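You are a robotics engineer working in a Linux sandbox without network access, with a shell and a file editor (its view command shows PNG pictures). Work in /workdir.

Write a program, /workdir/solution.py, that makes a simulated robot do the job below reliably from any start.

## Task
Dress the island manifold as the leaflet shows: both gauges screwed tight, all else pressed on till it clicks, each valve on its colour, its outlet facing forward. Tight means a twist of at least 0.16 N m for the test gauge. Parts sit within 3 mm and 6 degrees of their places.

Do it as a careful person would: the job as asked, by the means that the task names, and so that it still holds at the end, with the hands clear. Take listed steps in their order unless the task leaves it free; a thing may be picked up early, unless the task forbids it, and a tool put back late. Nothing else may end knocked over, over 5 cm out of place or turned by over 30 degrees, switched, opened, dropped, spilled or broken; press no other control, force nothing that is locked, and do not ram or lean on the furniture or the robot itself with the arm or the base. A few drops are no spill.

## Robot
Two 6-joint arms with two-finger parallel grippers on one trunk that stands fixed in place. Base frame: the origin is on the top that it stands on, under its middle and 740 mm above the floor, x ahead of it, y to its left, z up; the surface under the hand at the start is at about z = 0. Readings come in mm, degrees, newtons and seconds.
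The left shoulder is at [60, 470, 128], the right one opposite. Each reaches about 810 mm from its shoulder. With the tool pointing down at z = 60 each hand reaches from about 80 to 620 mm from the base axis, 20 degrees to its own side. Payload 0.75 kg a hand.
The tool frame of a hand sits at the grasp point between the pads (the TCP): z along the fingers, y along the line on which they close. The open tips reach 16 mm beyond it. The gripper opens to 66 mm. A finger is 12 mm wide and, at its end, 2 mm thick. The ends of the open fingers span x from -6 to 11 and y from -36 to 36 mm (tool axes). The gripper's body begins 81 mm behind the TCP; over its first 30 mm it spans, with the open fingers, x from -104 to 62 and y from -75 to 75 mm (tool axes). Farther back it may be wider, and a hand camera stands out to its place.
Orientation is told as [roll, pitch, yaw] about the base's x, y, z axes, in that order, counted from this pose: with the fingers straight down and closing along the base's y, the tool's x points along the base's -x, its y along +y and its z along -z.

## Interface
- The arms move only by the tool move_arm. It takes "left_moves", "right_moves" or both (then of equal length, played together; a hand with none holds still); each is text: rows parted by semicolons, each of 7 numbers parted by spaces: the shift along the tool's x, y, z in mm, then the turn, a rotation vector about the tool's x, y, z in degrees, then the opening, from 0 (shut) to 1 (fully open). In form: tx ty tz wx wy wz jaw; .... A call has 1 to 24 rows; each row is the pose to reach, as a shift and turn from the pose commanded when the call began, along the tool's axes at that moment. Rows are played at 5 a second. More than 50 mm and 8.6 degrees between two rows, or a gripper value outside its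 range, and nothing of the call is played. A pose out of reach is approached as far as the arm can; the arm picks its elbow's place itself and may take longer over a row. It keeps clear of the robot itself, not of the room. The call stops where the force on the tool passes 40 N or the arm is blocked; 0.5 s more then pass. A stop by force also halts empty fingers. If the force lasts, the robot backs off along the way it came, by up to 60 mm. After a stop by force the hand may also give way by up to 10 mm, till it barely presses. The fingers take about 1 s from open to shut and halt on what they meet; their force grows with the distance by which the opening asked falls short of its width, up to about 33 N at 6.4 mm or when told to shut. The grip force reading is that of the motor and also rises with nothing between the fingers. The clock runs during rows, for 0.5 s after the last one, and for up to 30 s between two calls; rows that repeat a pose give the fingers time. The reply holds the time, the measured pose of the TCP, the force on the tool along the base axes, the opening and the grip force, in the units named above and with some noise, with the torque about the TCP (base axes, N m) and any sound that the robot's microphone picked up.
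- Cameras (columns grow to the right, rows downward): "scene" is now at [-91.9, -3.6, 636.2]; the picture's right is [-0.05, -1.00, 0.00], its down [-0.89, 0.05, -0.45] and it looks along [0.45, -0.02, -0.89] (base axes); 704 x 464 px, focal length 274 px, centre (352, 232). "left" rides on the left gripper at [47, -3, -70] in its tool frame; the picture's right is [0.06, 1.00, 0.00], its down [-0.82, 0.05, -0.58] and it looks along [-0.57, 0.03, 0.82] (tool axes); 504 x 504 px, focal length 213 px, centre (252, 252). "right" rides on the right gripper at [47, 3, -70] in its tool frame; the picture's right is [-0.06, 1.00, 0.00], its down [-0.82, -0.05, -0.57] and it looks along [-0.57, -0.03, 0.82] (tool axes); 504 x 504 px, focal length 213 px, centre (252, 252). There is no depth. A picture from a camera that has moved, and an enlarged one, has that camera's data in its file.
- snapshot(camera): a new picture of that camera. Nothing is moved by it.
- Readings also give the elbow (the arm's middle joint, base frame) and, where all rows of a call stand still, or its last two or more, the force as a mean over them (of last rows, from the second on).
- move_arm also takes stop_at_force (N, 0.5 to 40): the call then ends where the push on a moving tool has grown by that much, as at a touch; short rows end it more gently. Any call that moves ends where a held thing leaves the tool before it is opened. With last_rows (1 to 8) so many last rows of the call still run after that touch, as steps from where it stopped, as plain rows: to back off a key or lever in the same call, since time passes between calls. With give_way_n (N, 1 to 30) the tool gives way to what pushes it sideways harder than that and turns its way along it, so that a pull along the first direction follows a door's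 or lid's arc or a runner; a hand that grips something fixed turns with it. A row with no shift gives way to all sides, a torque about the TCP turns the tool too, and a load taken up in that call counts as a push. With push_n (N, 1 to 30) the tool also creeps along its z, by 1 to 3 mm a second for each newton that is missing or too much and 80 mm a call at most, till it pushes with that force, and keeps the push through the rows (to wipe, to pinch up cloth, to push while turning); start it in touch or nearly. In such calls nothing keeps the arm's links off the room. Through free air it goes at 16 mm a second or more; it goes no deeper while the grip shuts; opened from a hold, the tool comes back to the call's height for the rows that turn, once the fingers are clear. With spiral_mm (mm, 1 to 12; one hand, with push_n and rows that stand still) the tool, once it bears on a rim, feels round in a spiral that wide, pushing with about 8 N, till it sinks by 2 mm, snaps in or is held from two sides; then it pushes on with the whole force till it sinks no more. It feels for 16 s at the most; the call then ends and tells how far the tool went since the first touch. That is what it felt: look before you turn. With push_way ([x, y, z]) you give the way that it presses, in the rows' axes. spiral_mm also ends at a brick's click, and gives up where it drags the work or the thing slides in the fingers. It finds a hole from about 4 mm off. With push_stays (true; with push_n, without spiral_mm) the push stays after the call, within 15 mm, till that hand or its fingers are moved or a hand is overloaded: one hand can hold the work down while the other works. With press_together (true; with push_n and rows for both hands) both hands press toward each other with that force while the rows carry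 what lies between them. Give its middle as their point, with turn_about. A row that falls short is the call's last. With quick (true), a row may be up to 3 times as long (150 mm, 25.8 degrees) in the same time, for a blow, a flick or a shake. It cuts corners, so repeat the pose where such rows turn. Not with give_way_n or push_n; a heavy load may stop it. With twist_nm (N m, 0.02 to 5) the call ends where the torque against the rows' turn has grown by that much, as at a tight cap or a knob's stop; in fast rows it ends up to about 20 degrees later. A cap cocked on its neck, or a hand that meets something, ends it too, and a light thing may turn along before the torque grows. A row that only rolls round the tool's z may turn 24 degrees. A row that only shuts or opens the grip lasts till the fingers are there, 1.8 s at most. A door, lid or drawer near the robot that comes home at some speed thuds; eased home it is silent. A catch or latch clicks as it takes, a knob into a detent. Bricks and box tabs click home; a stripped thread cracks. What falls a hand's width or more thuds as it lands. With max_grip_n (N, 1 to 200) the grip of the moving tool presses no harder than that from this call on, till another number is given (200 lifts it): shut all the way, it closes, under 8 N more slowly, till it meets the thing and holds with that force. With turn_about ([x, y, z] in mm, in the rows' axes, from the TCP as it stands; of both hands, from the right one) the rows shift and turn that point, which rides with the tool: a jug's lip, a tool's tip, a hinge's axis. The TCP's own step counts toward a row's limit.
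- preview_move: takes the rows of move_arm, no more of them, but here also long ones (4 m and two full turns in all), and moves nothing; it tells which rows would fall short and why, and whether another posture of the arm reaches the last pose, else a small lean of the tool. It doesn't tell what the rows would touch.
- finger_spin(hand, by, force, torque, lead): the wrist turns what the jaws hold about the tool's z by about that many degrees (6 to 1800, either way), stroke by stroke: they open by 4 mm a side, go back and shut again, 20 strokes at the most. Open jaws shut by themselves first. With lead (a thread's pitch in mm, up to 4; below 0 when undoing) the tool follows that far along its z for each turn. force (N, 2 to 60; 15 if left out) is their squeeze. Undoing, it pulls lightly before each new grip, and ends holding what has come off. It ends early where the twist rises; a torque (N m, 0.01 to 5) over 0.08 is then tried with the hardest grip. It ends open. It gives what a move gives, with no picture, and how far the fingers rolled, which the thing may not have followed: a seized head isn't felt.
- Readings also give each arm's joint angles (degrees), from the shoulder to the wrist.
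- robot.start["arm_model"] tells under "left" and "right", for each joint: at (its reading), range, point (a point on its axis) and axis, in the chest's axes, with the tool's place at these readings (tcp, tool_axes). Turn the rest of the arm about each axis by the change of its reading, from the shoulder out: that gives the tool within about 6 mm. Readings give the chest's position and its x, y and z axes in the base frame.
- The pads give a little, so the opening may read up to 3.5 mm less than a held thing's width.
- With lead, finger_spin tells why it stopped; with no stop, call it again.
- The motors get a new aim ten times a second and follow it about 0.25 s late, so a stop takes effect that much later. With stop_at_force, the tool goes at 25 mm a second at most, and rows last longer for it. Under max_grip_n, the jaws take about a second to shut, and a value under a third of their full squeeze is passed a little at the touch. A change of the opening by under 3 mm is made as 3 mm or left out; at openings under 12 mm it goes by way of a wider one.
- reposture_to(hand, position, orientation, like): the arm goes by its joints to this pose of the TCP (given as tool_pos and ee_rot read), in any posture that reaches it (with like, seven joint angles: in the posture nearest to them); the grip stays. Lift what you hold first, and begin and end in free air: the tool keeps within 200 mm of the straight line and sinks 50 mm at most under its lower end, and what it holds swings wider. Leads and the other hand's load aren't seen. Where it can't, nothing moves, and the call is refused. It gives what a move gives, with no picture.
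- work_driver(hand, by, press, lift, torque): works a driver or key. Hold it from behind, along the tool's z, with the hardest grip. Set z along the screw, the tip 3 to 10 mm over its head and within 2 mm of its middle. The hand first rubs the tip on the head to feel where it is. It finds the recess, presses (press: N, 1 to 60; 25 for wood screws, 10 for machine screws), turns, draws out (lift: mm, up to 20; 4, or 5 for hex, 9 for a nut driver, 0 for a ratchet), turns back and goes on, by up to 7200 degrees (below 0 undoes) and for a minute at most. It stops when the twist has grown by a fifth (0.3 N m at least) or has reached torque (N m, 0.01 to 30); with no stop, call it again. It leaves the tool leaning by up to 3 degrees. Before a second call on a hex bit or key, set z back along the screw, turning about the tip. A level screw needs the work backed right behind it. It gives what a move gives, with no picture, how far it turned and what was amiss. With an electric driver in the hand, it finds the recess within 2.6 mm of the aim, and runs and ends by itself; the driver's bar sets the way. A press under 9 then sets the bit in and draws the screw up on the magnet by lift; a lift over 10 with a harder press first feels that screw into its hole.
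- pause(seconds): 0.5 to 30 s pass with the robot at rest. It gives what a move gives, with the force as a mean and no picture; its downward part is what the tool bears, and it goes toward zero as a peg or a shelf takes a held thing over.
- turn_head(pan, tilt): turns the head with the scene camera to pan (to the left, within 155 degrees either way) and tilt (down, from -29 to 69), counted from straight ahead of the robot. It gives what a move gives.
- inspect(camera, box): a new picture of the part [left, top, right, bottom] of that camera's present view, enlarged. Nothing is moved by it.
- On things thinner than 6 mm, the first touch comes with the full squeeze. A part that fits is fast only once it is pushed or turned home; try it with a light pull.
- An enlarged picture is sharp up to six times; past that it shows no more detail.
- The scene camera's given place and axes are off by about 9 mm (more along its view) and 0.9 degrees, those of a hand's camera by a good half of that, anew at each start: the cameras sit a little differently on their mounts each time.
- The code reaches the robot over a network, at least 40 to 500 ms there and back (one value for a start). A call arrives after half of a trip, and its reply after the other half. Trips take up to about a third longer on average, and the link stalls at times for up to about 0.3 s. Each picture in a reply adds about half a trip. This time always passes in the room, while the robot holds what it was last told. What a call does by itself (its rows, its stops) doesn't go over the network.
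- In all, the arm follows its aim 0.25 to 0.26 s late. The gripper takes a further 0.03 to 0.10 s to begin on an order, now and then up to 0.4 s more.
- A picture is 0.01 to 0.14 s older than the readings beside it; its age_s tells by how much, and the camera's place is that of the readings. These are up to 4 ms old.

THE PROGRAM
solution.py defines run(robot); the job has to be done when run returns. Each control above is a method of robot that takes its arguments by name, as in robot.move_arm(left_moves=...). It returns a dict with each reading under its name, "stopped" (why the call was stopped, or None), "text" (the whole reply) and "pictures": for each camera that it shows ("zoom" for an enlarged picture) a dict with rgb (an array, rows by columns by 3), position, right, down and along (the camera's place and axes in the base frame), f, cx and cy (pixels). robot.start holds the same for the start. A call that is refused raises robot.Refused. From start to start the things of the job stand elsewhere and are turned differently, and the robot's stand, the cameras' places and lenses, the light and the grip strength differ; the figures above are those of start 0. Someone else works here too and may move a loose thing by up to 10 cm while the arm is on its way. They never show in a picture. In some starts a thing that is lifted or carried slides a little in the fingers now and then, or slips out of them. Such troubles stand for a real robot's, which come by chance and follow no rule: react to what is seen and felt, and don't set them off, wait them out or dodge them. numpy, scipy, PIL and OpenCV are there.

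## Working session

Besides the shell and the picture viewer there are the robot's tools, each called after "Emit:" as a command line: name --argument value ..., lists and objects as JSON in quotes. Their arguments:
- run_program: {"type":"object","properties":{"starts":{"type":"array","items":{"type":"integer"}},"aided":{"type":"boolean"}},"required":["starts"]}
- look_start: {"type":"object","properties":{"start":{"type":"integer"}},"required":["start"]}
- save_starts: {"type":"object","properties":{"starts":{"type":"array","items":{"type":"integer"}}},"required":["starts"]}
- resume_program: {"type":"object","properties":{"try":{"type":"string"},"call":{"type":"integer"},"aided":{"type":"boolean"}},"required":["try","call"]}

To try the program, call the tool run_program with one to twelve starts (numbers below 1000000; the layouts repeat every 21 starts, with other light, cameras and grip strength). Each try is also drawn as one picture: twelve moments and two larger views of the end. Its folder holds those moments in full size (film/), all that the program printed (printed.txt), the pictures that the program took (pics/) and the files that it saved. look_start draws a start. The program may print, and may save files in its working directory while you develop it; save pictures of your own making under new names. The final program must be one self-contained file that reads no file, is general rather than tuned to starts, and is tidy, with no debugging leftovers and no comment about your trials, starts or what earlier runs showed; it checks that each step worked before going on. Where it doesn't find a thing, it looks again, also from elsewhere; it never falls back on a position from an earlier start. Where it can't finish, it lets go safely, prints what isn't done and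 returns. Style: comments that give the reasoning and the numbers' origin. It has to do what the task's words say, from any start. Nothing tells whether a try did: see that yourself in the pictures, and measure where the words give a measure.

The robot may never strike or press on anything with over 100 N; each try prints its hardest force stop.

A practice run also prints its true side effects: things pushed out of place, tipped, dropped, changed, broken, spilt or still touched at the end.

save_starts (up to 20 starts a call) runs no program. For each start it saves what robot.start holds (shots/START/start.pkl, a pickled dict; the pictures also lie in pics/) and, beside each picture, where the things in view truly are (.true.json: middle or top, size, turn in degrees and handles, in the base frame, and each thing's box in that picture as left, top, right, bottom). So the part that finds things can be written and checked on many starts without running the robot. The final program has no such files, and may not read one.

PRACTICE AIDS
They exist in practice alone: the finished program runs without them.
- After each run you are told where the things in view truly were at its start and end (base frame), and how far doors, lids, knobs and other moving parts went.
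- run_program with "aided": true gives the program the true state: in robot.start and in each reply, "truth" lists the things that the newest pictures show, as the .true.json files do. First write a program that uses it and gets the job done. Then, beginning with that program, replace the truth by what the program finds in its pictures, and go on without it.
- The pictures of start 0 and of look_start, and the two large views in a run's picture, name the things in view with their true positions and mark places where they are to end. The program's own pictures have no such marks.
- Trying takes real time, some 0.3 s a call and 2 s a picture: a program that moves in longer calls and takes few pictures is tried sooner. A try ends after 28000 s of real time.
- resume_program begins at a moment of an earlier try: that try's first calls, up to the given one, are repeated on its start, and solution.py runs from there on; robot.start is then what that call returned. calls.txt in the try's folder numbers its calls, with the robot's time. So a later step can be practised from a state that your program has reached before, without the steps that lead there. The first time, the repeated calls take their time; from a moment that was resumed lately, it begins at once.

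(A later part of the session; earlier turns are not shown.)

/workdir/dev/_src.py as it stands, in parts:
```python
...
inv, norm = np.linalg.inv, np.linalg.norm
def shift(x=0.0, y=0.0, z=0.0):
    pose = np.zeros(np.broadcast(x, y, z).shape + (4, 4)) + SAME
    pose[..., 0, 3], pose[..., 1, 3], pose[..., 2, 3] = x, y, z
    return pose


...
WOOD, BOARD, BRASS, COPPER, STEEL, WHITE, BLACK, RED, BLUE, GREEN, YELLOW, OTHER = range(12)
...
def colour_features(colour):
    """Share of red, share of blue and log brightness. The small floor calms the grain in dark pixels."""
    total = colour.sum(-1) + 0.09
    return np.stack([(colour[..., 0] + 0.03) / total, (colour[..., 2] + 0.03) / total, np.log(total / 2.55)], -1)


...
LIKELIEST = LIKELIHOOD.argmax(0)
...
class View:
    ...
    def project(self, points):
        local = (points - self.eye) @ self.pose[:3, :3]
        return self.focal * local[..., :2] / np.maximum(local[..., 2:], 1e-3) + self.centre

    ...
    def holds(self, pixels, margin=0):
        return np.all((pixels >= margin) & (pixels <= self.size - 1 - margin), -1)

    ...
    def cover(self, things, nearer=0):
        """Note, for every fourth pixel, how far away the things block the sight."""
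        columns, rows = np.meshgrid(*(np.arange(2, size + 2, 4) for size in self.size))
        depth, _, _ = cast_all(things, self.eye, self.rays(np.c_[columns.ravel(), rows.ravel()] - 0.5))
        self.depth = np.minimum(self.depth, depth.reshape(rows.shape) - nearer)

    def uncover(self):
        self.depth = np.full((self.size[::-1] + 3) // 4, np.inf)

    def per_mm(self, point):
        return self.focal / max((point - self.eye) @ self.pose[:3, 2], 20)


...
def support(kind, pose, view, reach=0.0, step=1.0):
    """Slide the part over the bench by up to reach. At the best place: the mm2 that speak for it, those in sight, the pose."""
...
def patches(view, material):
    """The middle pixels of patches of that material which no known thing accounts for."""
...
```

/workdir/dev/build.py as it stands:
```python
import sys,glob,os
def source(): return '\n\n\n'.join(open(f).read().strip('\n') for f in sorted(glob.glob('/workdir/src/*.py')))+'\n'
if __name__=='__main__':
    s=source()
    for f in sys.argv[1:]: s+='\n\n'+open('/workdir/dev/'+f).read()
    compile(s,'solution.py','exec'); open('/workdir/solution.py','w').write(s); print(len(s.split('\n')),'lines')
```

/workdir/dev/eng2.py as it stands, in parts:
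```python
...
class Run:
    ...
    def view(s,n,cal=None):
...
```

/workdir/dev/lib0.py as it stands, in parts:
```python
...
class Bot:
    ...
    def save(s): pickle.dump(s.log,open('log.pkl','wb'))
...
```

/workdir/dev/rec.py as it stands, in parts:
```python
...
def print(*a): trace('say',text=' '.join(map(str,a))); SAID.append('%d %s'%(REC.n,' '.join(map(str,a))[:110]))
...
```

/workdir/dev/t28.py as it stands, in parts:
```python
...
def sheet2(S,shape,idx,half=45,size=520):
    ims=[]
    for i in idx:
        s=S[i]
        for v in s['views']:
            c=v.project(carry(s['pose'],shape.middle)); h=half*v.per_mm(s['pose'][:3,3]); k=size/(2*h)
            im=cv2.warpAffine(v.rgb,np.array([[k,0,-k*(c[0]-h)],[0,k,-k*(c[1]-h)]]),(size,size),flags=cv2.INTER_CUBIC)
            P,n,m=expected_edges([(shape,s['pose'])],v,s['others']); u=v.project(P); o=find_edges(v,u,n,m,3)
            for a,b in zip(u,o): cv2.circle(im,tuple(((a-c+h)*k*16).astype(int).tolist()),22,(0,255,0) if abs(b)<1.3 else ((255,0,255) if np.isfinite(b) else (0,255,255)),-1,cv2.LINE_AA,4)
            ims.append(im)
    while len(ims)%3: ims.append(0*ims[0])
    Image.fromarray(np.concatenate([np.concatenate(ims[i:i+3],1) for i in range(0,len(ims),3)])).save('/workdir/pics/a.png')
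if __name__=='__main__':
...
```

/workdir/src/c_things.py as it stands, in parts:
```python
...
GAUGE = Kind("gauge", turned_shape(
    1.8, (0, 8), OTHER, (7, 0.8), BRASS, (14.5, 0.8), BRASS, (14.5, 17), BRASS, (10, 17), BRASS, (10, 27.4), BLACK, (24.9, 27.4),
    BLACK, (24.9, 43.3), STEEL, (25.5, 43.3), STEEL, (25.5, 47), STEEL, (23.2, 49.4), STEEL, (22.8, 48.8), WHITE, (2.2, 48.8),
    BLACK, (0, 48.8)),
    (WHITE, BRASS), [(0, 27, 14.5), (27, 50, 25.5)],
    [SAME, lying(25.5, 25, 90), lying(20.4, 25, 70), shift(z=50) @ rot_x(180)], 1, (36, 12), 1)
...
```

Emit:
run_program --starts '[21,22,23,28,29,30,31,32,33,34,35,36]'

```text
start 21: the program ran to its end; ended at 2469 s after 1316 calls; force stops 0; side effects: none; picture: runs/028_start21/film.png
truly, at the start (base frame, mm): red banded valve middle [196.0, 140.0, 12.0], turned 121.0 degrees; red handwheel middle [361.0, -358.0, 10.0], turned 97.0 degrees; yellow banded valve middle [199.0, 319.0, 12.0], turned 101.0 degrees; red handwheel middle [200.0, -311.0, 10.0], turned -168.0 degrees; blue banded valve middle [565.0, 450.0, 12.0], turned -124.0 degrees; blue handwheel middle [435.0, -336.0, 10.0], turned 113.0 degrees; green banded valve middle [335.0, 238.0, 12.0], turned -119.0 degrees; blue handwheel middle [235.0, -384.0, 10.0], turned 101.0 degrees; white banded valve middle [448.0, 152.0, 12.0], turned 79.0 degrees; blue handwheel middle [123.0, -93.0, 10.0], turned 165.0 degrees; test gauge middle [496.0, -447.0, 25.0], turned -107.0 degrees; water hammer arrester middle [275.0, 421.0, 13.0], turned 43.0 degrees; red supply pipe middle [507.0, 348.0, 61.0], turned -105.0 degrees; test gauge middle [301.0, -214.0, 25.0], turned -82.0 degrees; water hammer arrester middle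 [450.0, -202.0, 13.0], turned -105.0 degrees; blue supply pipe middle [493.0, 294.0, 61.0], turned -105.0 degrees
truly, at the end (base frame, mm): red banded valve middle [355.0, -25.0, 98.0], turned -92.0 degrees; red handwheel middle [362.0, -26.0, 128.0], turned -134.0 degrees; yellow banded valve middle [355.0, -85.0, 98.0], turned -90.0 degrees; red handwheel middle [362.0, -85.0, 128.0], turned -108.0 degrees; blue banded valve middle [271.0, -25.0, 98.0], turned -89.0 degrees; blue handwheel middle [278.0, -25.0, 128.0], turned -110.0 degrees; green banded valve middle [271.0, -85.0, 98.0], turned -90.0 degrees; blue handwheel middle [278.0, -145.0, 128.0], turned -123.0 degrees; white banded valve middle [271.0, -145.0, 98.0], turned -88.0 degrees; blue handwheel middle [278.0, -85.0, 128.0], turned -142.0 degrees; test gauge middle [278.0, 100.0, 95.0], turned -148.0 degrees; water hammer arrester middle [362.0, 35.0, 113.0], turned 179.0 degrees; red supply pipe middle [362.0, 160.0, 121.0], turned 106.0 degrees; test gauge middle [362.0, 100.0, 91.0], turned 29.0 degrees; water hammer arrester middle [278.0, 35.0, 113.0], turned 134.0 degrees; blue supply pipe middle [278.0, 160.0, 121.0], turned -87.0 degrees
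340 front gauge: no gauge is in sight
403 front gauge: no gauge is in sight
597 front arrester: the right arm was stopped: stopped in row 5 (right hand): the held thing left the tool; the co
699 back yellow valve: the left arm was stopped: stopped in row 5 (left hand): the held thing left the tool; the c
1178 front gauge: no gauge is in sight
1316 Not done: front gauge
calls 1316 pics 458 sim 2469 cpu 334 real 2839

start 22: the program ran to its end; ended at 13 s after 8 calls; force stops 0; side effects: none; picture: runs/028_start22/film.png
truly, at the start (base frame, mm): red banded valve middle [492.0, 306.0, 12.0], turned 138.0 degrees; yellow banded valve middle [109.0, 72.0, 12.0], turned -152.0 degrees; red handwheel middle [202.0, -132.0, 10.0], turned -115.0 degrees; blue banded valve middle [211.0, 272.0, 12.0], turned -1.0 degrees; blue handwheel middle [390.0, -431.0, 10.0], turned 19.0 degrees; green banded valve middle [484.0, 417.0, 12.0], turned 165.0 degrees; blue handwheel middle [133.0, -150.0, 10.0], turned 148.0 degrees; white banded valve middle [198.0, 149.0, 12.0], turned 0.0 degrees; blue handwheel middle [369.0, -250.0, 10.0], turned -172.0 degrees; test gauge middle [163.0, -358.0, 25.0], turned -107.0 degrees; water hammer arrester middle [465.0, 231.0, 12.0], turned -36.0 degrees; red supply pipe middle [376.0, 363.0, 61.0], turned -104.0 degrees; test gauge middle [454.0, -252.0, 25.0], turned -157.0 degrees; water hammer arrester middle [361.0, -346.0, 13.0], turned 178.0 degrees; blue supply pipe middle [362.0, 308.0, 61.0], turned -104.0 degrees; brass stop end middle [200.0, -452.0, 16.0], turned -82.0 degrees
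truly, at the end (base frame, mm): red banded valve middle [492.0, 306.0, 12.0], turned 138.0 degrees; yellow banded valve middle [109.0, 72.0, 12.0], turned -152.0 degrees; red handwheel middle [202.0, -132.0, 10.0], turned -115.0 degrees; blue banded valve middle [211.0, 272.0, 12.0], turned -1.0 degrees; blue handwheel middle [390.0, -431.0, 10.0], turned 19.0 degrees; green banded valve middle [484.0, 417.0, 12.0], turned 165.0 degrees; blue handwheel middle [133.0, -150.0, 10.0], turned 148.0 degrees; white banded valve middle [198.0, 149.0, 12.0], turned 0.0 degrees; blue handwheel middle [369.0, -250.0, 10.0], turned -172.0 degrees; test gauge middle [163.0, -358.0, 25.0], turned -107.0 degrees; water hammer arrester middle [465.0, 231.0, 12.0], turned -36.0 degrees; red supply pipe middle [376.0, 363.0, 61.0], turned -104.0 degrees; test gauge middle [454.0, -252.0, 25.0], turned -157.0 degrees; water hammer arrester middle [361.0, -346.0, 13.0], turned 178.0 degrees; blue supply pipe middle [362.0, 308.0, 61.0], turned -104.0 degrees; brass stop end middle [200.0, -452.0, 16.0], turned -82.0 degrees
3 measuring: the right arm finds no free way
4 measuring: the right arm finds no free way
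5 parking the right arm: the right arm finds no free way
6 parking the right arm: the right arm finds no free way
7 parking the right arm: the right arm finds no free way
8 Not done: back gauge, front gauge, back red pipe, front blue pipe, back cap, back arrester, front arrester, ba
calls 8 pics 0 sim 13 cpu 3 real 11

start 23: the program ran to its end; ended at 1739 s after 977 calls; force stops 0; side effects: none; picture: runs/028_start23/film.png
truly, at the start (base frame, mm): red banded valve middle [225.0, 304.0, 12.0], turned -106.0 degrees; red handwheel middle [65.0, -178.0, 10.0], turned 159.0 degrees; yellow banded valve middle [163.0, -41.0, 12.0], turned 48.0 degrees; red handwheel middle [557.0, -250.0, 10.0], turned -82.0 degrees; blue banded valve middle [395.0, 526.0, 12.0], turned 75.0 degrees; blue handwheel middle [138.0, -124.0, 10.0], turned 149.0 degrees; green banded valve middle [130.0, 219.0, 12.0], turned 92.0 degrees; blue handwheel middle [201.0, -269.0, 10.0], turned 14.0 degrees; white banded valve middle [198.0, 51.0, 12.0], turned -56.0 degrees; blue handwheel middle [304.0, -393.0, 10.0], turned -56.0 degrees; test gauge middle [335.0, -257.0, 25.0], turned 137.0 degrees; water hammer arrester middle [296.0, 229.0, 13.0], turned 176.0 degrees; red supply pipe middle [392.0, 340.0, 61.0], turned -89.0 degrees; test gauge middle [441.0, -451.0, 25.0], turned 130.0 degrees; water hammer arrester middle [216.0, -395.0, 13.0], turned 96.0 degrees; blue supply pipe middle [393.0, 284.0, 61.0], turned -89.0 degrees
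truly, at the end (base frame, mm): red banded valve middle [355.0, -25.0, 98.0], turned -90.0 degrees; red handwheel middle [362.0, -25.0, 128.0], turned -118.0 degrees; yellow banded valve middle [355.0, -85.0, 98.0], turned -90.0 degrees; red handwheel middle [362.0, -85.0, 128.0], turned -38.0 degrees; blue banded valve middle [271.0, -25.0, 98.0], turned -90.0 degrees; blue handwheel middle [278.0, -25.0, 128.0], turned -152.0 degrees; green banded valve middle [271.0, -85.0, 98.0], turned -91.0 degrees; blue handwheel middle [277.0, -146.0, 128.0], turned 119.0 degrees; white banded valve middle [270.0, -146.0, 98.0], turned -90.0 degrees; blue handwheel middle [278.0, -85.0, 128.0], turned 79.0 degrees; test gauge middle [362.0, 100.0, 91.0], turned 78.0 degrees; water hammer arrester middle [362.0, 35.0, 113.0], turned -146.0 degrees; red supply pipe middle [362.0, 160.0, 121.0], turned -67.0 degrees; test gauge middle [278.0, 100.0, 91.0], turned -126.0 degrees; water hammer arrester middle [278.0, 35.0, 113.0], turned -158.0 degrees; blue supply pipe middle [278.0, 160.0, 121.0], turned 116.0 degrees
472 front arrester: no arrester is in sight
977 The manifold is dressed.
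calls 977 pics 306 sim 1739 cpu 235 real 2243

start 28: the program ran to its end; ended at 2027 s after 1157 calls; force stops 0; side effects: none; picture: runs/028_start28/film.png
truly, at the start (base frame, mm): red banded valve middle [275.0, 244.0, 12.0], turned 60.0 degrees; red handwheel middle [407.0, -471.0, 10.0], turned 29.0 degrees; yellow banded valve middle [145.0, 67.0, 12.0], turned -95.0 degrees; red handwheel middle [487.0, -206.0, 10.0], turned -112.0 degrees; blue banded valve middle [38.0, 249.0, 12.0], turned -27.0 degrees; blue handwheel middle [308.0, -441.0, 10.0], turned 148.0 degrees; green banded valve middle [223.0, 505.0, 12.0], turned -110.0 degrees; blue handwheel middle [428.0, -186.0, 10.0], turned -9.0 degrees; white banded valve middle [558.0, 369.0, 12.0], turned 81.0 degrees; blue handwheel middle [390.0, -363.0, 10.0], turned -119.0 degrees; test gauge middle [78.0, -96.0, 25.0], turned 32.0 degrees; water hammer arrester middle [400.0, 153.0, 13.0], turned 132.0 degrees; red supply pipe middle [384.0, 306.0, 61.0], turned -70.0 degrees; test gauge middle [395.0, -90.0, 25.0], turned 62.0 degrees; water hammer arrester middle [334.0, -291.0, 13.0], turned -88.0 degrees; blue supply pipe middle [403.0, 253.0, 61.0], turned -70.0 degrees
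truly, at the end (base frame, mm): red banded valve middle [304.0, -25.0, 98.0], turned -90.0 degrees; red handwheel middle [311.0, -25.0, 128.0], turned 172.0 degrees; yellow banded valve middle [305.0, -85.0, 98.0], turned -91.0 degrees; red handwheel middle [312.0, -85.0, 128.0], turned -177.0 degrees; blue banded valve middle [220.0, -26.0, 98.0], turned -90.0 degrees; blue handwheel middle [228.0, -85.0, 128.0], turned -76.0 degrees; green banded valve middle [221.0, -85.0, 98.0], turned -90.0 degrees; blue handwheel middle [228.0, -145.0, 128.0], turned 157.0 degrees; white banded valve middle [221.0, -145.0, 98.0], turned -89.0 degrees; blue handwheel middle [227.0, -26.0, 128.0], turned -8.0 degrees; test gauge middle [228.0, 100.0, 91.0], turned 102.0 degrees; water hammer arrester middle [228.0, 35.0, 113.0], turned -119.0 degrees; red supply pipe middle [312.0, 160.0, 121.0], turned -78.0 degrees; test gauge middle [312.0, 100.0, 91.0], turned -3.0 degrees; water hammer arrester middle [312.0, 35.0, 113.0], turned -64.0 degrees; blue supply pipe middle [228.0, 160.0, 121.0], turned 126.0 degrees
215 front gauge: no gauge is in sight
272 front gauge: no gauge is in sight
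328 front gauge: no gauge is in sight
395 front gauge: no gauge is in sight
1157 The manifold is dressed.
calls 1157 pics 412 sim 2027 cpu 299 real 2494

start 29: the program ran to its end; ended at 1545 s after 909 calls; force stops 0; side effects: none; picture: runs/028_start29/film.png
truly, at the start (base frame, mm): red banded valve middle [311.0, 238.0, 12.0], turned -123.0 degrees; red handwheel middle [115.0, -155.0, 10.0], turned 24.0 degrees; yellow banded valve middle [177.0, 200.0, 12.0], turned -149.0 degrees; red handwheel middle [443.0, -30.0, 10.0], turned -1.0 degrees; blue banded valve middle [238.0, 410.0, 12.0], turned 124.0 degrees; blue handwheel middle [461.0, -420.0, 10.0], turned 34.0 degrees; green banded valve middle [492.0, 431.0, 12.0], turned 77.0 degrees; blue handwheel middle [205.0, -514.0, 10.0], turned 90.0 degrees; white banded valve middle [454.0, 112.0, 12.0], turned -156.0 degrees; blue handwheel middle [276.0, -276.0, 10.0], turned 132.0 degrees; test gauge middle [355.0, -328.0, 25.0], turned -89.0 degrees; water hammer arrester middle [446.0, 217.0, 13.0], turned 69.0 degrees; red supply pipe middle [355.0, 375.0, 61.0], turned -117.0 degrees; test gauge middle [128.0, -236.0, 25.0], turned 178.0 degrees; water hammer arrester middle [448.0, -193.0, 13.0], turned -68.0 degrees; blue supply pipe middle [329.0, 325.0, 61.0], turned -117.0 degrees
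truly, at the end (base frame, mm): red banded valve middle [354.0, -25.0, 98.0], turned -91.0 degrees; red handwheel middle [361.0, -26.0, 128.0], turned -101.0 degrees; yellow banded valve middle [355.0, -85.0, 98.0], turned -89.0 degrees; red handwheel middle [362.0, -85.0, 128.0], turned -13.0 degrees; blue banded valve middle [271.0, -25.0, 98.0], turned -90.0 degrees; blue handwheel middle [278.0, -25.0, 128.0], turned 169.0 degrees; green banded valve middle [270.0, -85.0, 98.0], turned -92.0 degrees; blue handwheel middle [278.0, -145.0, 128.0], turned -59.0 degrees; white banded valve middle [271.0, -145.0, 98.0], turned -89.0 degrees; blue handwheel middle [277.0, -86.0, 128.0], turned -123.0 degrees; test gauge middle [278.0, 100.0, 91.0], turned -49.0 degrees; water hammer arrester middle [362.0, 35.0, 113.0], turned 178.0 degrees; red supply pipe middle [362.0, 160.0, 121.0], turned 79.0 degrees; test gauge middle [362.0, 100.0, 91.0], turned 71.0 degrees; water hammer arrester middle [278.0, 35.0, 113.0], turned -77.0 degrees; blue supply pipe middle [278.0, 160.0, 121.0], turned -110.0 degrees
909 The manifold is dressed.
calls 909 pics 257 sim 1545 cpu 208 real 1993

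start 30: the program ran to its end; ended at 1716 s after 1024 calls; force stops 0; side effects: none; picture: runs/028_start30/film.png
truly, at the start (base frame, mm): red banded valve middle [370.0, 243.0, 12.0], turned 175.0 degrees; red handwheel middle [238.0, -362.0, 10.0], turned -110.0 degrees; yellow banded valve middle [297.0, 459.0, 12.0], turned -66.0 degrees; red handwheel middle [435.0, -193.0, 10.0], turned -143.0 degrees; blue banded valve middle [265.0, 375.0, 12.0], turned 62.0 degrees; blue handwheel middle [115.0, -229.0, 10.0], turned -39.0 degrees; green banded valve middle [120.0, 170.0, 12.0], turned -154.0 degrees; blue handwheel middle [346.0, -449.0, 10.0], turned -8.0 degrees; white banded valve middle [442.0, 81.0, 12.0], turned 108.0 degrees; blue handwheel middle [125.0, -40.0, 10.0], turned -159.0 degrees; test gauge middle [532.0, -375.0, 25.0], turned -91.0 degrees; water hammer arrester middle [164.0, 310.0, 13.0], turned 98.0 degrees; red supply pipe middle [405.0, 391.0, 61.0], turned -54.0 degrees; test gauge middle [301.0, -260.0, 25.0], turned 158.0 degrees; water hammer arrester middle [459.0, -288.0, 13.0], turned 168.0 degrees; blue supply pipe middle [438.0, 346.0, 61.0], turned -54.0 degrees
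truly, at the end (base frame, mm): red banded valve middle [355.0, -25.0, 98.0], turned -90.0 degrees; red handwheel middle [362.0, -25.0, 128.0], turned 53.0 degrees; yellow banded valve middle [355.0, -85.0, 98.0], turned -90.0 degrees; red handwheel middle [362.0, -85.0, 128.0], turned 7.0 degrees; blue banded valve middle [271.0, -25.0, 98.0], turned -90.0 degrees; blue handwheel middle [278.0, -145.0, 128.0], turned 15.0 degrees; green banded valve middle [271.0, -85.0, 98.0], turned -93.0 degrees; blue handwheel middle [278.0, -85.0, 128.0], turned 142.0 degrees; white banded valve middle [271.0, -145.0, 98.0], turned -90.0 degrees; blue handwheel middle [278.0, -25.0, 128.0], turned 21.0 degrees; test gauge middle [278.0, 100.0, 91.0], turned -168.0 degrees; water hammer arrester middle [278.0, 35.0, 113.0], turned -132.0 degrees; red supply pipe middle [362.0, 160.0, 121.0], turned -77.0 degrees; test gauge middle [362.0, 100.0, 91.0], turned 115.0 degrees; water hammer arrester middle [362.0, 35.0, 113.0], turned -65.0 degrees; blue supply pipe middle [278.0, 160.0, 121.0], turned 179.0 degrees
256 front gauge: no gauge is in sight
1024 The manifold is dressed.
calls 1024 pics 305 sim 1716 cpu 236 real 2199

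start 31: the program ran to its end; ended at 1576 s after 879 calls; force stops 0; side effects: none; picture: runs/028_start31/film.png
truly, at the start (base frame, mm): red banded valve middle [500.0, 213.0, 12.0], turned 66.0 degrees; red handwheel middle [82.0, -211.0, 10.0], turned -90.0 degrees; yellow banded valve middle [129.0, 234.0, 12.0], turned -164.0 degrees; red handwheel middle [199.0, -261.0, 10.0], turned -28.0 degrees; blue banded valve middle [247.0, 446.0, 12.0], turned 176.0 degrees; blue handwheel middle [9.0, -112.0, 10.0], turned 106.0 degrees; green banded valve middle [144.0, 23.0, 12.0], turned 106.0 degrees; blue handwheel middle [366.0, -330.0, 10.0], turned 154.0 degrees; white banded valve middle [324.0, 350.0, 12.0], turned -158.0 degrees; blue handwheel middle [142.0, -193.0, 10.0], turned 152.0 degrees; test gauge middle [284.0, -421.0, 25.0], turned 0.0 degrees; water hammer arrester middle [258.0, 180.0, 13.0], turned 173.0 degrees; red supply pipe middle [385.0, 266.0, 61.0], turned -121.0 degrees; test gauge middle [292.0, -275.0, 25.0], turned -149.0 degrees; water hammer arrester middle [249.0, -554.0, 13.0], turned -29.0 degrees; blue supply pipe middle [357.0, 217.0, 61.0], turned -121.0 degrees
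truly, at the end (base frame, mm): red banded valve middle [305.0, -75.0, 98.0], turned -90.0 degrees; red handwheel middle [312.0, -75.0, 128.0], turned 52.0 degrees; yellow banded valve middle [305.0, -135.0, 98.0], turned -91.0 degrees; red handwheel middle [312.0, -135.0, 128.0], turned -129.0 degrees; blue banded valve middle [221.0, -75.0, 98.0], turned -90.0 degrees; blue handwheel middle [228.0, -135.0, 128.0], turned -29.0 degrees; green banded valve middle [221.0, -135.0, 98.0], turned -89.0 degrees; blue handwheel middle [228.0, -75.0, 128.0], turned 62.0 degrees; white banded valve middle [221.0, -195.0, 98.0], turned -90.0 degrees; blue handwheel middle [228.0, -195.0, 128.0], turned -52.0 degrees; test gauge middle [228.0, 50.0, 91.0], turned -59.0 degrees; water hammer arrester middle [228.0, -15.0, 113.0], turned 151.0 degrees; red supply pipe middle [312.0, 110.0, 121.0], turned 85.0 degrees; test gauge middle [312.0, 50.0, 91.0], turned 101.0 degrees; water hammer arrester middle [312.0, -15.0, 113.0], turned -81.0 degrees; blue supply pipe middle [228.0, 110.0, 121.0], turned 91.0 degrees
879 The manifold is dressed.
calls 879 pics 262 sim 1576 cpu 212 real 2071

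start 32: the program ran to its end; ended at 6517 s after 3862 calls; force stops 0; side effects: none; picture: runs/028_start32/film.png
truly, at the start (base frame, mm): red banded valve middle [283.0, 582.0, 12.0], turned 131.0 degrees; red handwheel middle [371.0, -273.0, 10.0], turned 80.0 degrees; yellow banded valve middle [419.0, 346.0, 12.0], turned 55.0 degrees; red handwheel middle [150.0, 74.0, 10.0], turned 136.0 degrees; blue banded valve middle [86.0, 167.0, 12.0], turned -37.0 degrees; blue handwheel middle [408.0, -199.0, 10.0], turned 58.0 degrees; green banded valve middle [424.0, 427.0, 12.0], turned 86.0 degrees; blue handwheel middle [526.0, -216.0, 10.0], turned 43.0 degrees; white banded valve middle [453.0, 177.0, 12.0], turned 24.0 degrees; blue handwheel middle [222.0, -176.0, 10.0], turned -31.0 degrees; test gauge middle [385.0, -457.0, 25.0], turned 178.0 degrees; water hammer arrester middle [435.0, 220.0, 47.0], turned 34.0 degrees; red supply pipe middle [306.0, 401.0, 61.0], turned -69.0 degrees; test gauge middle [84.0, -98.0, 25.0], turned 125.0 degrees; water hammer arrester middle [278.0, -355.0, 13.0], turned -159.0 degrees; blue supply pipe middle [326.0, 349.0, 61.0], turned -69.0 degrees
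truly, at the end (base frame, mm): red banded valve middle [355.0, 25.0, 98.0], turned -89.0 degrees; red handwheel middle [362.0, -36.0, 128.0], turned -4.0 degrees; yellow banded valve middle [355.0, -35.0, 98.0], turned -90.0 degrees; red handwheel middle [362.0, 25.0, 128.0], turned 54.0 degrees; blue banded valve middle [271.0, 25.0, 98.0], turned -90.0 degrees; blue handwheel middle [278.0, 25.0, 128.0], turned -5.0 degrees; green banded valve middle [366.0, 362.0, 12.0], turned -60.0 degrees; blue handwheel middle [278.0, -95.0, 128.0], turned 110.0 degrees; white banded valve middle [271.0, -95.0, 98.0], turned -89.0 degrees; blue handwheel middle [222.0, -176.0, 10.0], turned -31.0 degrees; test gauge middle [385.0, -457.0, 25.0], turned 178.0 degrees; water hammer arrester middle [362.0, 85.0, 113.0], turned 167.0 degrees; red supply pipe middle [362.0, 210.0, 121.0], turned 45.0 degrees; test gauge middle [84.0, -98.0, 25.0], turned 125.0 degrees; water hammer arrester middle [278.0, 85.0, 113.0], turned 178.0 degrees; blue supply pipe middle [278.0, 210.0, 121.0], turned 179.0 degrees
3678 front green valve: no green valve is in sight
3722 front green valve: no green valve is in sight
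3768 front green valve: no green valve is in sight
3813 front green valve: no green valve is in sight
3858 front green valve: no green valve is in sight
3862 Not done: back gauge, front gauge, front green valve, front blue handwheel on the green valve
calls 3862 pics 1771 sim 6517 cpu 1328 real 6770

start 33: the program ran to its end; ended at 2757 s after 1643 calls; force stops 1, the hardest at 40 N; side effects: none; picture: runs/028_start33/film.png
truly, at the start (base frame, mm): red banded valve middle [502.0, 466.0, 12.0], turned -91.0 degrees; red handwheel middle [452.0, -115.0, 10.0], turned -44.0 degrees; yellow banded valve middle [434.0, -36.0, 12.0], turned 120.0 degrees; red handwheel middle [208.0, 137.0, 10.0], turned -3.0 degrees; blue banded valve middle [255.0, 432.0, 12.0], turned 164.0 degrees; blue handwheel middle [224.0, -332.0, 10.0], turned -110.0 degrees; green banded valve middle [513.0, 335.0, 12.0], turned -33.0 degrees; blue handwheel middle [118.0, -328.0, 10.0], turned 53.0 degrees; white banded valve middle [259.0, 281.0, 12.0], turned -154.0 degrees; blue handwheel middle [403.0, -331.0, 10.0], turned -108.0 degrees; test gauge middle [528.0, -345.0, 25.0], turned 158.0 degrees; water hammer arrester middle [52.0, 225.0, 13.0], turned 71.0 degrees; red supply pipe middle [385.0, 394.0, 61.0], turned -82.0 degrees; test gauge middle [397.0, -219.0, 25.0], turned 108.0 degrees; water hammer arrester middle [312.0, -251.0, 13.0], turned 63.0 degrees; blue supply pipe middle [392.0, 338.0, 61.0], turned -82.0 degrees
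truly, at the end (base frame, mm): red banded valve middle [354.0, -25.0, 98.0], turned -89.0 degrees; red handwheel middle [363.0, -85.0, 128.0], turned 91.0 degrees; yellow banded valve middle [355.0, -85.0, 98.0], turned -91.0 degrees; red handwheel middle [361.0, -25.0, 128.0], turned -106.0 degrees; blue banded valve middle [271.0, -25.0, 98.0], turned -89.0 degrees; blue handwheel middle [278.0, -85.0, 128.0], turned -6.0 degrees; green banded valve middle [271.0, -85.0, 98.0], turned -90.0 degrees; blue handwheel middle [278.0, -145.0, 128.0], turned 143.0 degrees; white banded valve middle [271.0, -145.0, 98.0], turned -89.0 degrees; blue handwheel middle [278.0, -25.0, 128.0], turned 19.0 degrees; test gauge middle [278.0, 100.0, 95.0], turned 16.0 degrees; water hammer arrester middle [278.0, 35.0, 113.0], turned -105.0 degrees; red supply pipe middle [362.0, 160.0, 121.0], turned -67.0 degrees; test gauge middle [362.0, 100.0, 91.0], turned -164.0 degrees; water hammer arrester middle [362.0, 35.0, 113.0], turned 68.0 degrees; blue supply pipe middle [278.0, 160.0, 121.0], turned 56.0 degrees
473 front gauge: no gauge is in sight
1322 front gauge: no gauge is in sight
1370 front gauge: the gauge has slid in the fingers
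1437 front gauge: no gauge is in sight
1514 front gauge: no gauge is in sight
1643 Not done: front gauge
calls 1643 pics 614 sim 2757 cpu 422 real 3274

start 34: the program ran to its end; ended at 1980 s after 1072 calls; force stops 0; side effects: none; picture: runs/028_start34/film.png
truly, at the start (base frame, mm): red banded valve middle [590.0, 307.0, 12.0], turned -117.0 degrees; red handwheel middle [78.0, -186.0, 10.0], turned 164.0 degrees; yellow banded valve middle [439.0, 154.0, 12.0], turned 106.0 degrees; red handwheel middle [441.0, -92.0, 10.0], turned -69.0 degrees; blue banded valve middle [153.0, 268.0, 12.0], turned -4.0 degrees; blue handwheel middle [234.0, -339.0, 10.0], turned -178.0 degrees; green banded valve middle [136.0, 91.0, 12.0], turned 111.0 degrees; blue handwheel middle [280.0, -434.0, 10.0], turned 3.0 degrees; white banded valve middle [227.0, 535.0, 12.0], turned -21.0 degrees; blue handwheel middle [172.0, -17.0, 10.0], turned -169.0 degrees; test gauge middle [150.0, -169.0, 25.0], turned -16.0 degrees; water hammer arrester middle [498.0, 304.0, 13.0], turned 57.0 degrees; red supply pipe middle [365.0, 296.0, 61.0], turned -112.0 degrees; test gauge middle [296.0, -233.0, 25.0], turned 20.0 degrees; water hammer arrester middle [516.0, -270.0, 13.0], turned -112.0 degrees; blue supply pipe middle [344.0, 245.0, 61.0], turned -112.0 degrees
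truly, at the end (base frame, mm): red banded valve middle [355.0, -25.0, 98.0], turned -90.0 degrees; red handwheel middle [362.0, -25.0, 128.0], turned -112.0 degrees; yellow banded valve middle [355.0, -85.0, 98.0], turned -89.0 degrees; red handwheel middle [362.0, -85.0, 128.0], turned 52.0 degrees; blue banded valve middle [271.0, -25.0, 98.0], turned -89.0 degrees; blue handwheel middle [278.0, -145.0, 128.0], turned -71.0 degrees; green banded valve middle [271.0, -85.0, 98.0], turned -91.0 degrees; blue handwheel middle [278.0, -25.0, 128.0], turned 145.0 degrees; white banded valve middle [271.0, -145.0, 98.0], turned -90.0 degrees; blue handwheel middle [278.0, -85.0, 128.0], turned 11.0 degrees; test gauge middle [362.0, 100.0, 91.0], turned -73.0 degrees; water hammer arrester middle [278.0, 35.0, 113.0], turned 180.0 degrees; red supply pipe middle [362.0, 160.0, 121.0], turned 115.0 degrees; test gauge middle [278.0, 100.0, 91.0], turned -11.0 degrees; water hammer arrester middle [362.0, 35.0, 113.0], turned -76.0 degrees; blue supply pipe middle [278.0, 160.0, 121.0], turned 98.0 degrees
202 front gauge: no gauge is in sight
1072 The manifold is dressed.
calls 1072 pics 316 sim 1980 cpu 249 real 2482

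start 35: the program ran to its end; ended at 3436 s after 1745 calls; force stops 0; side effects: none; picture: runs/028_start35/film.png
truly, at the start (base frame, mm): red banded valve middle [331.0, 583.0, 12.0], turned 135.0 degrees; red handwheel middle [125.0, -60.0, 10.0], turned -53.0 degrees; yellow banded valve middle [460.0, 498.0, 12.0], turned -38.0 degrees; red handwheel middle [332.0, -206.0, 10.0], turned -89.0 degrees; blue banded valve middle [235.0, 307.0, 12.0], turned 164.0 degrees; blue handwheel middle [483.0, -463.0, 10.0], turned 46.0 degrees; green banded valve middle [105.0, 215.0, 12.0], turned 100.0 degrees; blue handwheel middle [130.0, -127.0, 10.0], turned 7.0 degrees; white banded valve middle [412.0, 410.0, 12.0], turned 35.0 degrees; blue handwheel middle [164.0, 58.0, 10.0], turned 89.0 degrees; test gauge middle [393.0, -351.0, 25.0], turned -138.0 degrees; water hammer arrester middle [210.0, 526.0, 13.0], turned -164.0 degrees; red supply pipe middle [294.0, 453.0, 61.0], turned -71.0 degrees; test gauge middle [407.0, -260.0, 25.0], turned -53.0 degrees; water hammer arrester middle [281.0, -369.0, 13.0], turned -165.0 degrees; blue supply pipe middle [312.0, 400.0, 61.0], turned -71.0 degrees
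truly, at the end (base frame, mm): red banded valve middle [355.0, 25.0, 98.0], turned -91.0 degrees; red handwheel middle [362.0, 25.0, 128.0], turned 14.0 degrees; yellow banded valve middle [355.0, -35.0, 98.0], turned -90.0 degrees; red handwheel middle [362.0, -36.0, 128.0], turned 168.0 degrees; blue banded valve middle [271.0, 25.0, 98.0], turned -91.0 degrees; blue handwheel middle [278.0, -35.0, 128.0], turned 145.0 degrees; green banded valve middle [271.0, -35.0, 98.0], turned -90.0 degrees; blue handwheel middle [277.0, -96.0, 128.0], turned -97.0 degrees; white banded valve middle [270.0, -96.0, 98.0], turned -90.0 degrees; blue handwheel middle [278.0, 25.0, 128.0], turned 142.0 degrees; test gauge middle [393.0, -351.0, 25.0], turned -138.0 degrees; water hammer arrester middle [278.0, 85.0, 113.0], turned 166.0 degrees; red supply pipe middle [362.0, 210.0, 121.0], turned 101.0 degrees; test gauge middle [362.0, 150.0, 91.0], turned 35.0 degrees; water hammer arrester middle [362.0, 85.0, 113.0], turned -180.0 degrees; blue supply pipe middle [278.0, 210.0, 121.0], turned 177.0 degrees
1465 front gauge: no gauge is in sight
1531 front gauge: no gauge is in sight
1602 front gauge: no gauge is in sight
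1673 front gauge: no gauge is in sight
1733 front gauge: no gauge is in sight
1745 Not done: front gauge
calls 1745 pics 692 sim 3432 cpu 518 real 3843

start 36: the program ran to its end; ended at 2759 s after 1496 calls; force stops 1, the hardest at 40 N; side effects: none; picture: runs/028_start36/film.png
truly, at the start (base frame, mm): red banded valve middle [384.0, 462.0, 12.0], turned 133.0 degrees; red handwheel middle [551.0, -348.0, 10.0], turned -178.0 degrees; yellow banded valve middle [201.0, 131.0, 12.0], turned 20.0 degrees; red handwheel middle [168.0, 41.0, 10.0], turned -49.0 degrees; blue banded valve middle [497.0, 335.0, 12.0], turned 88.0 degrees; blue handwheel middle [388.0, -327.0, 10.0], turned 28.0 degrees; green banded valve middle [119.0, 317.0, 12.0], turned 132.0 degrees; blue handwheel middle [288.0, -306.0, 10.0], turned 175.0 degrees; white banded valve middle [308.0, 385.0, 12.0], turned -15.0 degrees; blue handwheel middle [207.0, -214.0, 10.0], turned -119.0 degrees; test gauge middle [424.0, -236.0, 25.0], turned 79.0 degrees; water hammer arrester middle [288.0, 265.0, 13.0], turned 140.0 degrees; red supply pipe middle [394.0, 315.0, 61.0], turned -90.0 degrees; test gauge middle [256.0, -479.0, 25.0], turned 4.0 degrees; water hammer arrester middle [146.0, -336.0, 13.0], turned -23.0 degrees; blue supply pipe middle [394.0, 259.0, 61.0], turned -90.0 degrees
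truly, at the end (base frame, mm): red banded valve middle [355.0, -25.0, 98.0], turned -89.0 degrees; red handwheel middle [362.0, -26.0, 128.0], turned -178.0 degrees; yellow banded valve middle [355.0, -85.0, 98.0], turned -90.0 degrees; red handwheel middle [362.0, -85.0, 128.0], turned 125.0 degrees; blue banded valve middle [271.0, -25.0, 98.0], turned -90.0 degrees; blue handwheel middle [278.0, -25.0, 128.0], turned 142.0 degrees; green banded valve middle [270.0, -86.0, 98.0], turned -89.0 degrees; blue handwheel middle [277.0, -86.0, 128.0], turned -72.0 degrees; white banded valve middle [271.0, -145.0, 98.0], turned -90.0 degrees; blue handwheel middle [278.0, -145.0, 128.0], turned 9.0 degrees; test gauge middle [362.0, 100.0, 91.0], turned -137.0 degrees; water hammer arrester middle [278.0, 35.0, 113.0], turned 164.0 degrees; red supply pipe middle [362.0, 160.0, 121.0], turned -59.0 degrees; test gauge middle [278.0, 100.0, 91.0], turned -32.0 degrees; water hammer arrester middle [362.0, 35.0, 113.0], turned -72.0 degrees; blue supply pipe middle [278.0, 160.0, 121.0], turned 114.0 degrees
1316 back cap: no cap is in sight
1359 back cap: no cap is in sight
1404 back cap: no cap is in sight
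1447 back cap: no cap is in sight
1491 back cap: no cap is in sight
1496 Not done: back cap
calls 1496 pics 544 sim 2759 cpu 308 real 3081
```

```bash
cd /workdir/dev; export OMP_NUM_THREADS=1 OPENBLAS_NUM_THREADS=1; cat > t32.py <<'E'
from eng2 import *
R=Run('028_start22')
print({k:v for k,v in R.start.items() if 'tool_pos' in k or 'ee_rot' in k or 'joint' in k})
for e in R.L: print(e['n'],e['name'],e['stack'],e.get('stopped'),e['left_tool_pos'],e['right_tool_pos'])
print([t['where'][-700:] for t in R.T if t['tag']=='trouble'][0])
E
python3 t32.py
```

```text
{'left_tool_pos': [427.9, 423.2, 249.5], 'left_ee_rot': [0.2, 0.7, 0.0], 'left_joint angles': [7.3, 2.9, 0.0, 82.4, -0.1, 95.5, 7.3], 'right_tool_pos': [288.9, -12.2, 247.5], 'right_ee_rot': [-0.8, 0.4, 0.2], 'right_joint angles': [63.4, 45.6, 0.0, 14.0, 0.0, 121.3, 63.2]}
1 reposture_to ['<genexpr>', 'attempt', 'prepare', 'park', 'travel', 'sync'] None [427.8, 423.2, 249.5] [288.7, -12.5, 248.9]
2 move_arm ['<genexpr>', 'attempt', 'prepare', 'park', 'travel', 'follow', 'send'] None [269.0, 497.9, 278.8] [288.7, -12.5, 249.0]
3 pause ['<genexpr>', 'attempt', 'recover'] None [268.8, 497.9, 278.6] [288.8, -12.5, 249.0]
4 pause ['<genexpr>', 'attempt', 'recover'] None [268.6, 497.8, 278.4] [288.8, -12.5, 249.0]
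5 pause ['<genexpr>', 'attempt', 'recover'] None [268.4, 497.8, 278.5] [288.8, -12.5, 249.0]
6 pause ['wind_up', '<genexpr>', 'attempt', 'recover'] None [268.2, 497.8, 278.4] [288.9, -12.5, 249.0]
7 pause ['wind_up', '<genexpr>', 'attempt', 'recover'] None [268.1, 497.8, 278.4] [288.9, -12.4, 249.0]
8 pause ['wind_up', '<genexpr>', 'attempt', 'recover'] None [267.9, 497.8, 278.3] [288.9, -12.4, 248.9]
.py", line 1179, in park
    self.travel(arm, self.parking(arm))
    ~~~~~~~~~~~^^^^^^^^^^^^^^^^^^^^^^^^
  File "solution.py", line 1162, in travel
    corners = self.route(arm, goal)
  File "solution.py", line 1150, in route
    if all(free(*leg) for leg in itertools.pairwise(way)):
       ~~~^^^^^^^^^^^^^^^^^^^^^^^^^^^^^^^^^^^^^^^^^^^^^^^
  File "solution.py", line 1150, in <genexpr>
    if all(free(*leg) for leg in itertools.pairwise(way)):
           ~~~~^^^^^^
  File "solution.py", line 1142, in free
    joints = np.linspace(nodes[a], nodes[b], int(length[a, b] / 15) + 2)
                                             ~~~^^^^^^^^^^^^^^^^^^^
ValueError: cannot convert float NaN to integer
```

```bash
cd /workdir/dev; export OMP_NUM_THREADS=1 OPENBLAS_NUM_THREADS=1; for s in 21 33 36; do echo == $s; python3 ana.py 028_start$s | grep -v "take\|hand_over" | cut -c1-130 | head -24; done
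```

```text
== 21
55  131 set_down gauge [301, -212, 25]  | calls 9 pics 1 sim 21 cpu 4
85  193 fit_part gauge [140, 27, 25]  | calls 45 pics 8 sim 90 cpu 8
143  307 set_down gauge [498, -443, 25]  | calls 9 pics 1 sim 25 cpu 2
214 SAY front gauge: no gauge is in sight | calls 3 pics 2
277 SAY front gauge: no gauge is in sight | calls 3 pics 2
340 SAY front gauge: no gauge is in sight | calls 3 pics 2
403 SAY front gauge: no gauge is in sight | calls 3 pics 2
442  887 set_down gauge [83, -25, 20]  | calls 7 pics 1 sim 17 cpu 1
459  921 fit_part red pipe [503, 350, 61]  | calls 25 pics 8 sim 43 cpu 4
495  983 fit_part blue pipe [491, 300, 61]  | calls 22 pics 8 sim 33 cpu 4
526 1034 fit_part cap [339, -288, 15]  | calls 25 pics 8 sim 39 cpu 4
562 1094 fit_part arrester [270, 425, 12]  | calls 25 pics 8 sim 45 cpu 7
597 SAY front arrester: the right arm was stopped: stopped in row 5 (right hand): the held thing left the tool; the commanded pose
611 1183 fit_part arrester [461, -200, 12]  | calls 27 pics 8 sim 49 cpu 7
666 1292 fit_part red valve [199, 137, 12]  | calls 25 pics 8 sim 44 cpu 7
699 SAY back yellow valve: the left arm was stopped: stopped in row 5 (left hand): the held thing left the tool; the commanded pos
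734 1420 fit_part yellow valve [185, 309, 12]  | calls 21 pics 8 sim 36 cpu 6
784 1518 fit_part blue valve [563, 462, 12]  | calls 23 pics 8 sim 39 cpu 7
838 1628 fit_part green valve [333, 249, 12]  | calls 29 pics 10 sim 53 cpu 9
894 1738 fit_part white valve [448, 148, 12]  | calls 24 pics 8 sim 38 cpu 8
929 1798 fit_part red handwheel [362, -355, 10]  | calls 34 pics 8 sim 60 cpu 5
974 1876 fit_part red handwheel [201, -310, 10]  | calls 25 pics 8 sim 42 cpu 7
1010 1940 fit_part blue handwheel [437, -333, 10]  | calls 30 pics 8 sim 55 cpu 7
1051 2014 fit_part blue handwheel [122, -93, 10]  | calls 23 pics 8 sim 34 cpu 7
== 33
57  122 set_down gauge [398, -215, 25]  | calls 9 pics 1 sim 19 cpu 4
87  176 fit_part gauge [141, -53, 25]  | calls 42 pics 8 sim 75 cpu 9
192 SAY front gauge: no gauge is in sight | calls 12 pics 8
256 SAY front gauge: no gauge is in sight | calls 12 pics 8
321 SAY front gauge: no gauge is in sight | calls 12 pics 8
384 SAY front gauge: no gauge is in sight | calls 12 pics 8
405  699 set_down gauge [528, -342, 25]  | calls 10 pics 1 sim 22 cpu 1
473 SAY front gauge: no gauge is in sight | calls 3 pics 2
504  866 fit_part red pipe [384, 400, 61]  | calls 27 pics 8 sim 37 cpu 5
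544  924 fit_part blue pipe [392, 344, 61]  | calls 31 pics 10 sim 46 cpu 4
585  988 fit_part cap [296, -337, 15]  | calls 23 pics 8 sim 32 cpu 8
639 1074 fit_part arrester [313, -247, 12]  | calls 27 pics 8 sim 42 cpu 5
693 1165 fit_part arrester [53, 226, 12]  | calls 29 pics 8 sim 47 cpu 5
763 1293 fit_part red valve [498, 478, 12]  | calls 27 pics 8 sim 38 cpu 9
818 1386 fit_part yellow valve [442, -38, 12]  | calls 50 pics 12 sim 91 cpu 10
868 1477 press_on_top yellow valve [364, -81, 100]  | calls 15 pics 4 sim 29 cpu 4
913 1563 fit_part blue valve [261, 436, 12]  | calls 25 pics 8 sim 43 cpu 8
969 1665 fit_part green valve [506, 342, 12]  | calls 28 pics 8 sim 46 cpu 8
1023 1757 fit_part white valve [263, 290, 12]  | calls 28 pics 8 sim 46 cpu 8
1062 1827 fit_part red handwheel [209, 139, 10]  | calls 41 pics 10 sim 64 cpu 8
1116 1916 fit_part red handwheel [454, -111, 10]  | calls 25 pics 8 sim 36 cpu 5
1152 1968 fit_part blue handwheel [402, -328, 10]  | calls 25 pics 8 sim 37 cpu 7
1188 2024 fit_part blue handwheel [225, -328, 10]  | calls 30 pics 8 sim 46 cpu 6
1229 2087 fit_part blue handwheel [119, -323, 10]  | calls 34 pics 8 sim 50 cpu 6
== 36
56  132 set_down gauge [421, -233, 25]  | calls 8 pics 1 sim 20 cpu 5
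95  232 fit_part gauge [141, -50, 25]  | calls 48 pics 8 sim 97 cpu 9
152  347 set_down gauge [256, -477, 25]  | calls 8 pics 1 sim 21 cpu 1
172  388 fit_part gauge [115, -76, 25]  | calls 44 pics 8 sim 84 cpu 6
227  495 fit_part red pipe [388, 317, 61]  | calls 28 pics 10 sim 43 cpu 5
266  557 fit_part blue pipe [387, 261, 61]  | calls 28 pics 8 sim 45 cpu 5
309  627 fit_part cap [153, -81, 14]  | calls 34 pics 8 sim 60 cpu 5
343 SAY back cap: the cap didn't stay on its seat | calls 47 pics 22
390 SAY back cap: no cap is in sight | calls 44 pics 22
434 SAY back cap: no cap is in sight | calls 44 pics 22
478 SAY back cap: no cap is in sight | calls 44 pics 22
522 SAY back cap: no cap is in sight | calls 43 pics 22
565 SAY back cap: no cap is in sight | calls 45 pics 22
610 SAY back cap: no cap is in sight | calls 1 pics 0
621 1166 fit_part arrester [144, -336, 12]  | calls 22 pics 8 sim 38 cpu 5
676 1276 fit_part arrester [283, 266, 12]  | calls 36 pics 10 sim 66 cpu 8
742 1404 fit_part red valve [381, 462, 12]  | calls 34 pics 8 sim 60 cpu 7
807 1530 fit_part yellow valve [190, 124, 12]  | calls 21 pics 8 sim 32 cpu 6
858 1625 fit_part blue valve [492, 333, 12]  | calls 24 pics 8 sim 42 cpu 7
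917 1741 fit_part green valve [118, 311, 12]  | calls 24 pics 8 sim 40 cpu 8
974 1848 fit_part white valve [294, 385, 12]  | calls 24 pics 8 sim 42 cpu 8
1008 1908 fit_part red handwheel [549, -344, 10]  | calls 30 pics 8 sim 53 cpu 6
1050 1984 fit_part red handwheel [164, 40, 10]  | calls 26 pics 8 sim 44 cpu 5
1087 2046 fit_part blue handwheel [387, -325, 10]  | calls 26 pics 8 sim 45 cpu 7
```

```bash
cd /workdir/dev; export OMP_NUM_THREADS=1 OPENBLAS_NUM_THREADS=1; cat > t33.py <<'E'
from eng2 import *
ims=[]
for r,place in [('028_start32',(385,-457,25)),('028_start32',(84,-98,25)),('028_start35',(393,-351,25)),('028_start33',(528,-345,25)),('028_start21',(496,-447,25)),('028_start28',(78,-96,25))]:
    R=Run(r); place=np.array(place,float); mv=[t for t in R.T if t['tag']=='move'][0]
    print(r,[p['kind'] for p in mv['state']['parts']].count('gauge'),len(mv['state']['parts']),mv['state']['world']['wood'])
    best=[]
    for t in R.views:
        if t['n']>mv['n']: break
        if t['n']<30: continue
        v=R.view(t['n'])
        if v.holds(v.project(place),20): best.append((v.per_mm(place),v))
    best=[b for b in best if b[1].cam=='scene'][-1:]+[b for b in best if b[1].cam!='scene'][-1:]
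    for _,v in best:
        c=v.project(place); h=50*v.per_mm(place); size=260; k=size/(2*h); M=np.array([[k,0,-k*(c[0]-h)],[0,k,-k*(c[1]-h)]])
        pal=np.array([(150,120,90),(200,160,90),(255,200,0),(200,90,30),(150,170,190),(255,255,255),(0,0,0),(255,0,0),(0,0,255),(0,200,0),(255,255,0),(99,99,99)],np.uint8)
        ims.append(np.concatenate([cv2.warpAffine(v.rgb,M,(size,size)),cv2.warpAffine(pal[LIKELIEST[v.bins]],M,(size,size),flags=0)]))
        pose=shift(*place[:2]); v.uncover(); v.cover(v.screens); s=support(GAUGE,pose,v,6,2)
        u=v.project(place+(8,0,24)).astype(int)
        print('  ',v.n,v.cam,'support %.0f/%.0f'%s[:2],'dial',colour_features(v.colour[u[1],u[0]]),v.rgb[u[1],u[0]],'patches',[np.round(p) for p in patches(v,WHITE) if norm(p-c)<h])
while len(ims)%6: ims.append(0*ims[0])
Image.fromarray(np.concatenate([np.concatenate(ims[i:i+6],1) for i in range(0,len(ims),6)])).save('/workdir/pics/a.png')
E
time python3 t33.py
```

```text
028_start32 2 17 {'left': array([131., 103.,  72.]), 'right': array([145., 120.,  87.]), 'scene': array([131., 104.,  74.])}
   46 scene support 2224/2403 dial [0.34 0.33 0.62] [218 210 194] patches [array([489., 273.])]
   36 right support 311/350 dial [0.33 0.35 0.76] [255 255 255] patches []
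028_start32 2 17 {'left': array([131., 103.,  72.]), 'right': array([145., 120.,  87.]), 'scene': array([131., 104.,  74.])}
   43 scene support 2257/2327 dial [0.38 0.3  0.3 ] [142 101  87] patches [array([ 44., 238.])]
   38 right support 0/0 dial [ 0.34  0.33 -1.09] [41 39 36] patches []
028_start35 2 17 {'left': array([117.,  93.,  64.]), 'right': array([139., 112.,  77.]), 'scene': array([120.,  94.,  64.])}
   46 scene support 2188/2403 dial [0.32 0.35 0.87] [228 220 204] patches [array([330., 246.])]
   38 right support 2070/2403 dial [0.32 0.36 0.81] [251 249 249] patches [array([283., 458.])]
028_start33 2 17 {'left': array([133.5, 108. ,  74. ]), 'right': array([139., 119.,  88.]), 'scene': array([133., 112.,  81.])}
   46 scene support 2152/2453 dial [0.33 0.34 0.83] [255 255 252] patches [array([280., 118.])]
   38 right support 1966/2428 dial [0.34 0.33 0.6 ] [210 214 207] patches [array([190., 313.])]
028_start21 2 17 {'left': array([134. , 104.5,  73. ]), 'right': array([176., 140.,  95.]), 'scene': array([150., 122.,  87.])}
   46 scene support 2198/2403 dial [0.32 0.35 0.75] [255 255 255] patches [array([434., 148.])]
   38 right support 1492/2127 dial [0.32 0.36 0.6 ] [249 247 238] patches [array([199., 372.])]
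028_start28 2 17 {'left': array([133., 105.,  75.]), 'right': array([147. , 113.5,  79. ]), 'scene': array([141., 107.,  74.])}
   43 scene support 2296/2327 dial [0.33 0.33 0.71] [238 223 199] patches [array([ 77., 247.])]
   38 right support 0/0 dial [ 0.34  0.33 -0.83] [53 48 43] patches []
real	0m6.121s
user	0m5.038s
sys	0m1.067s
```

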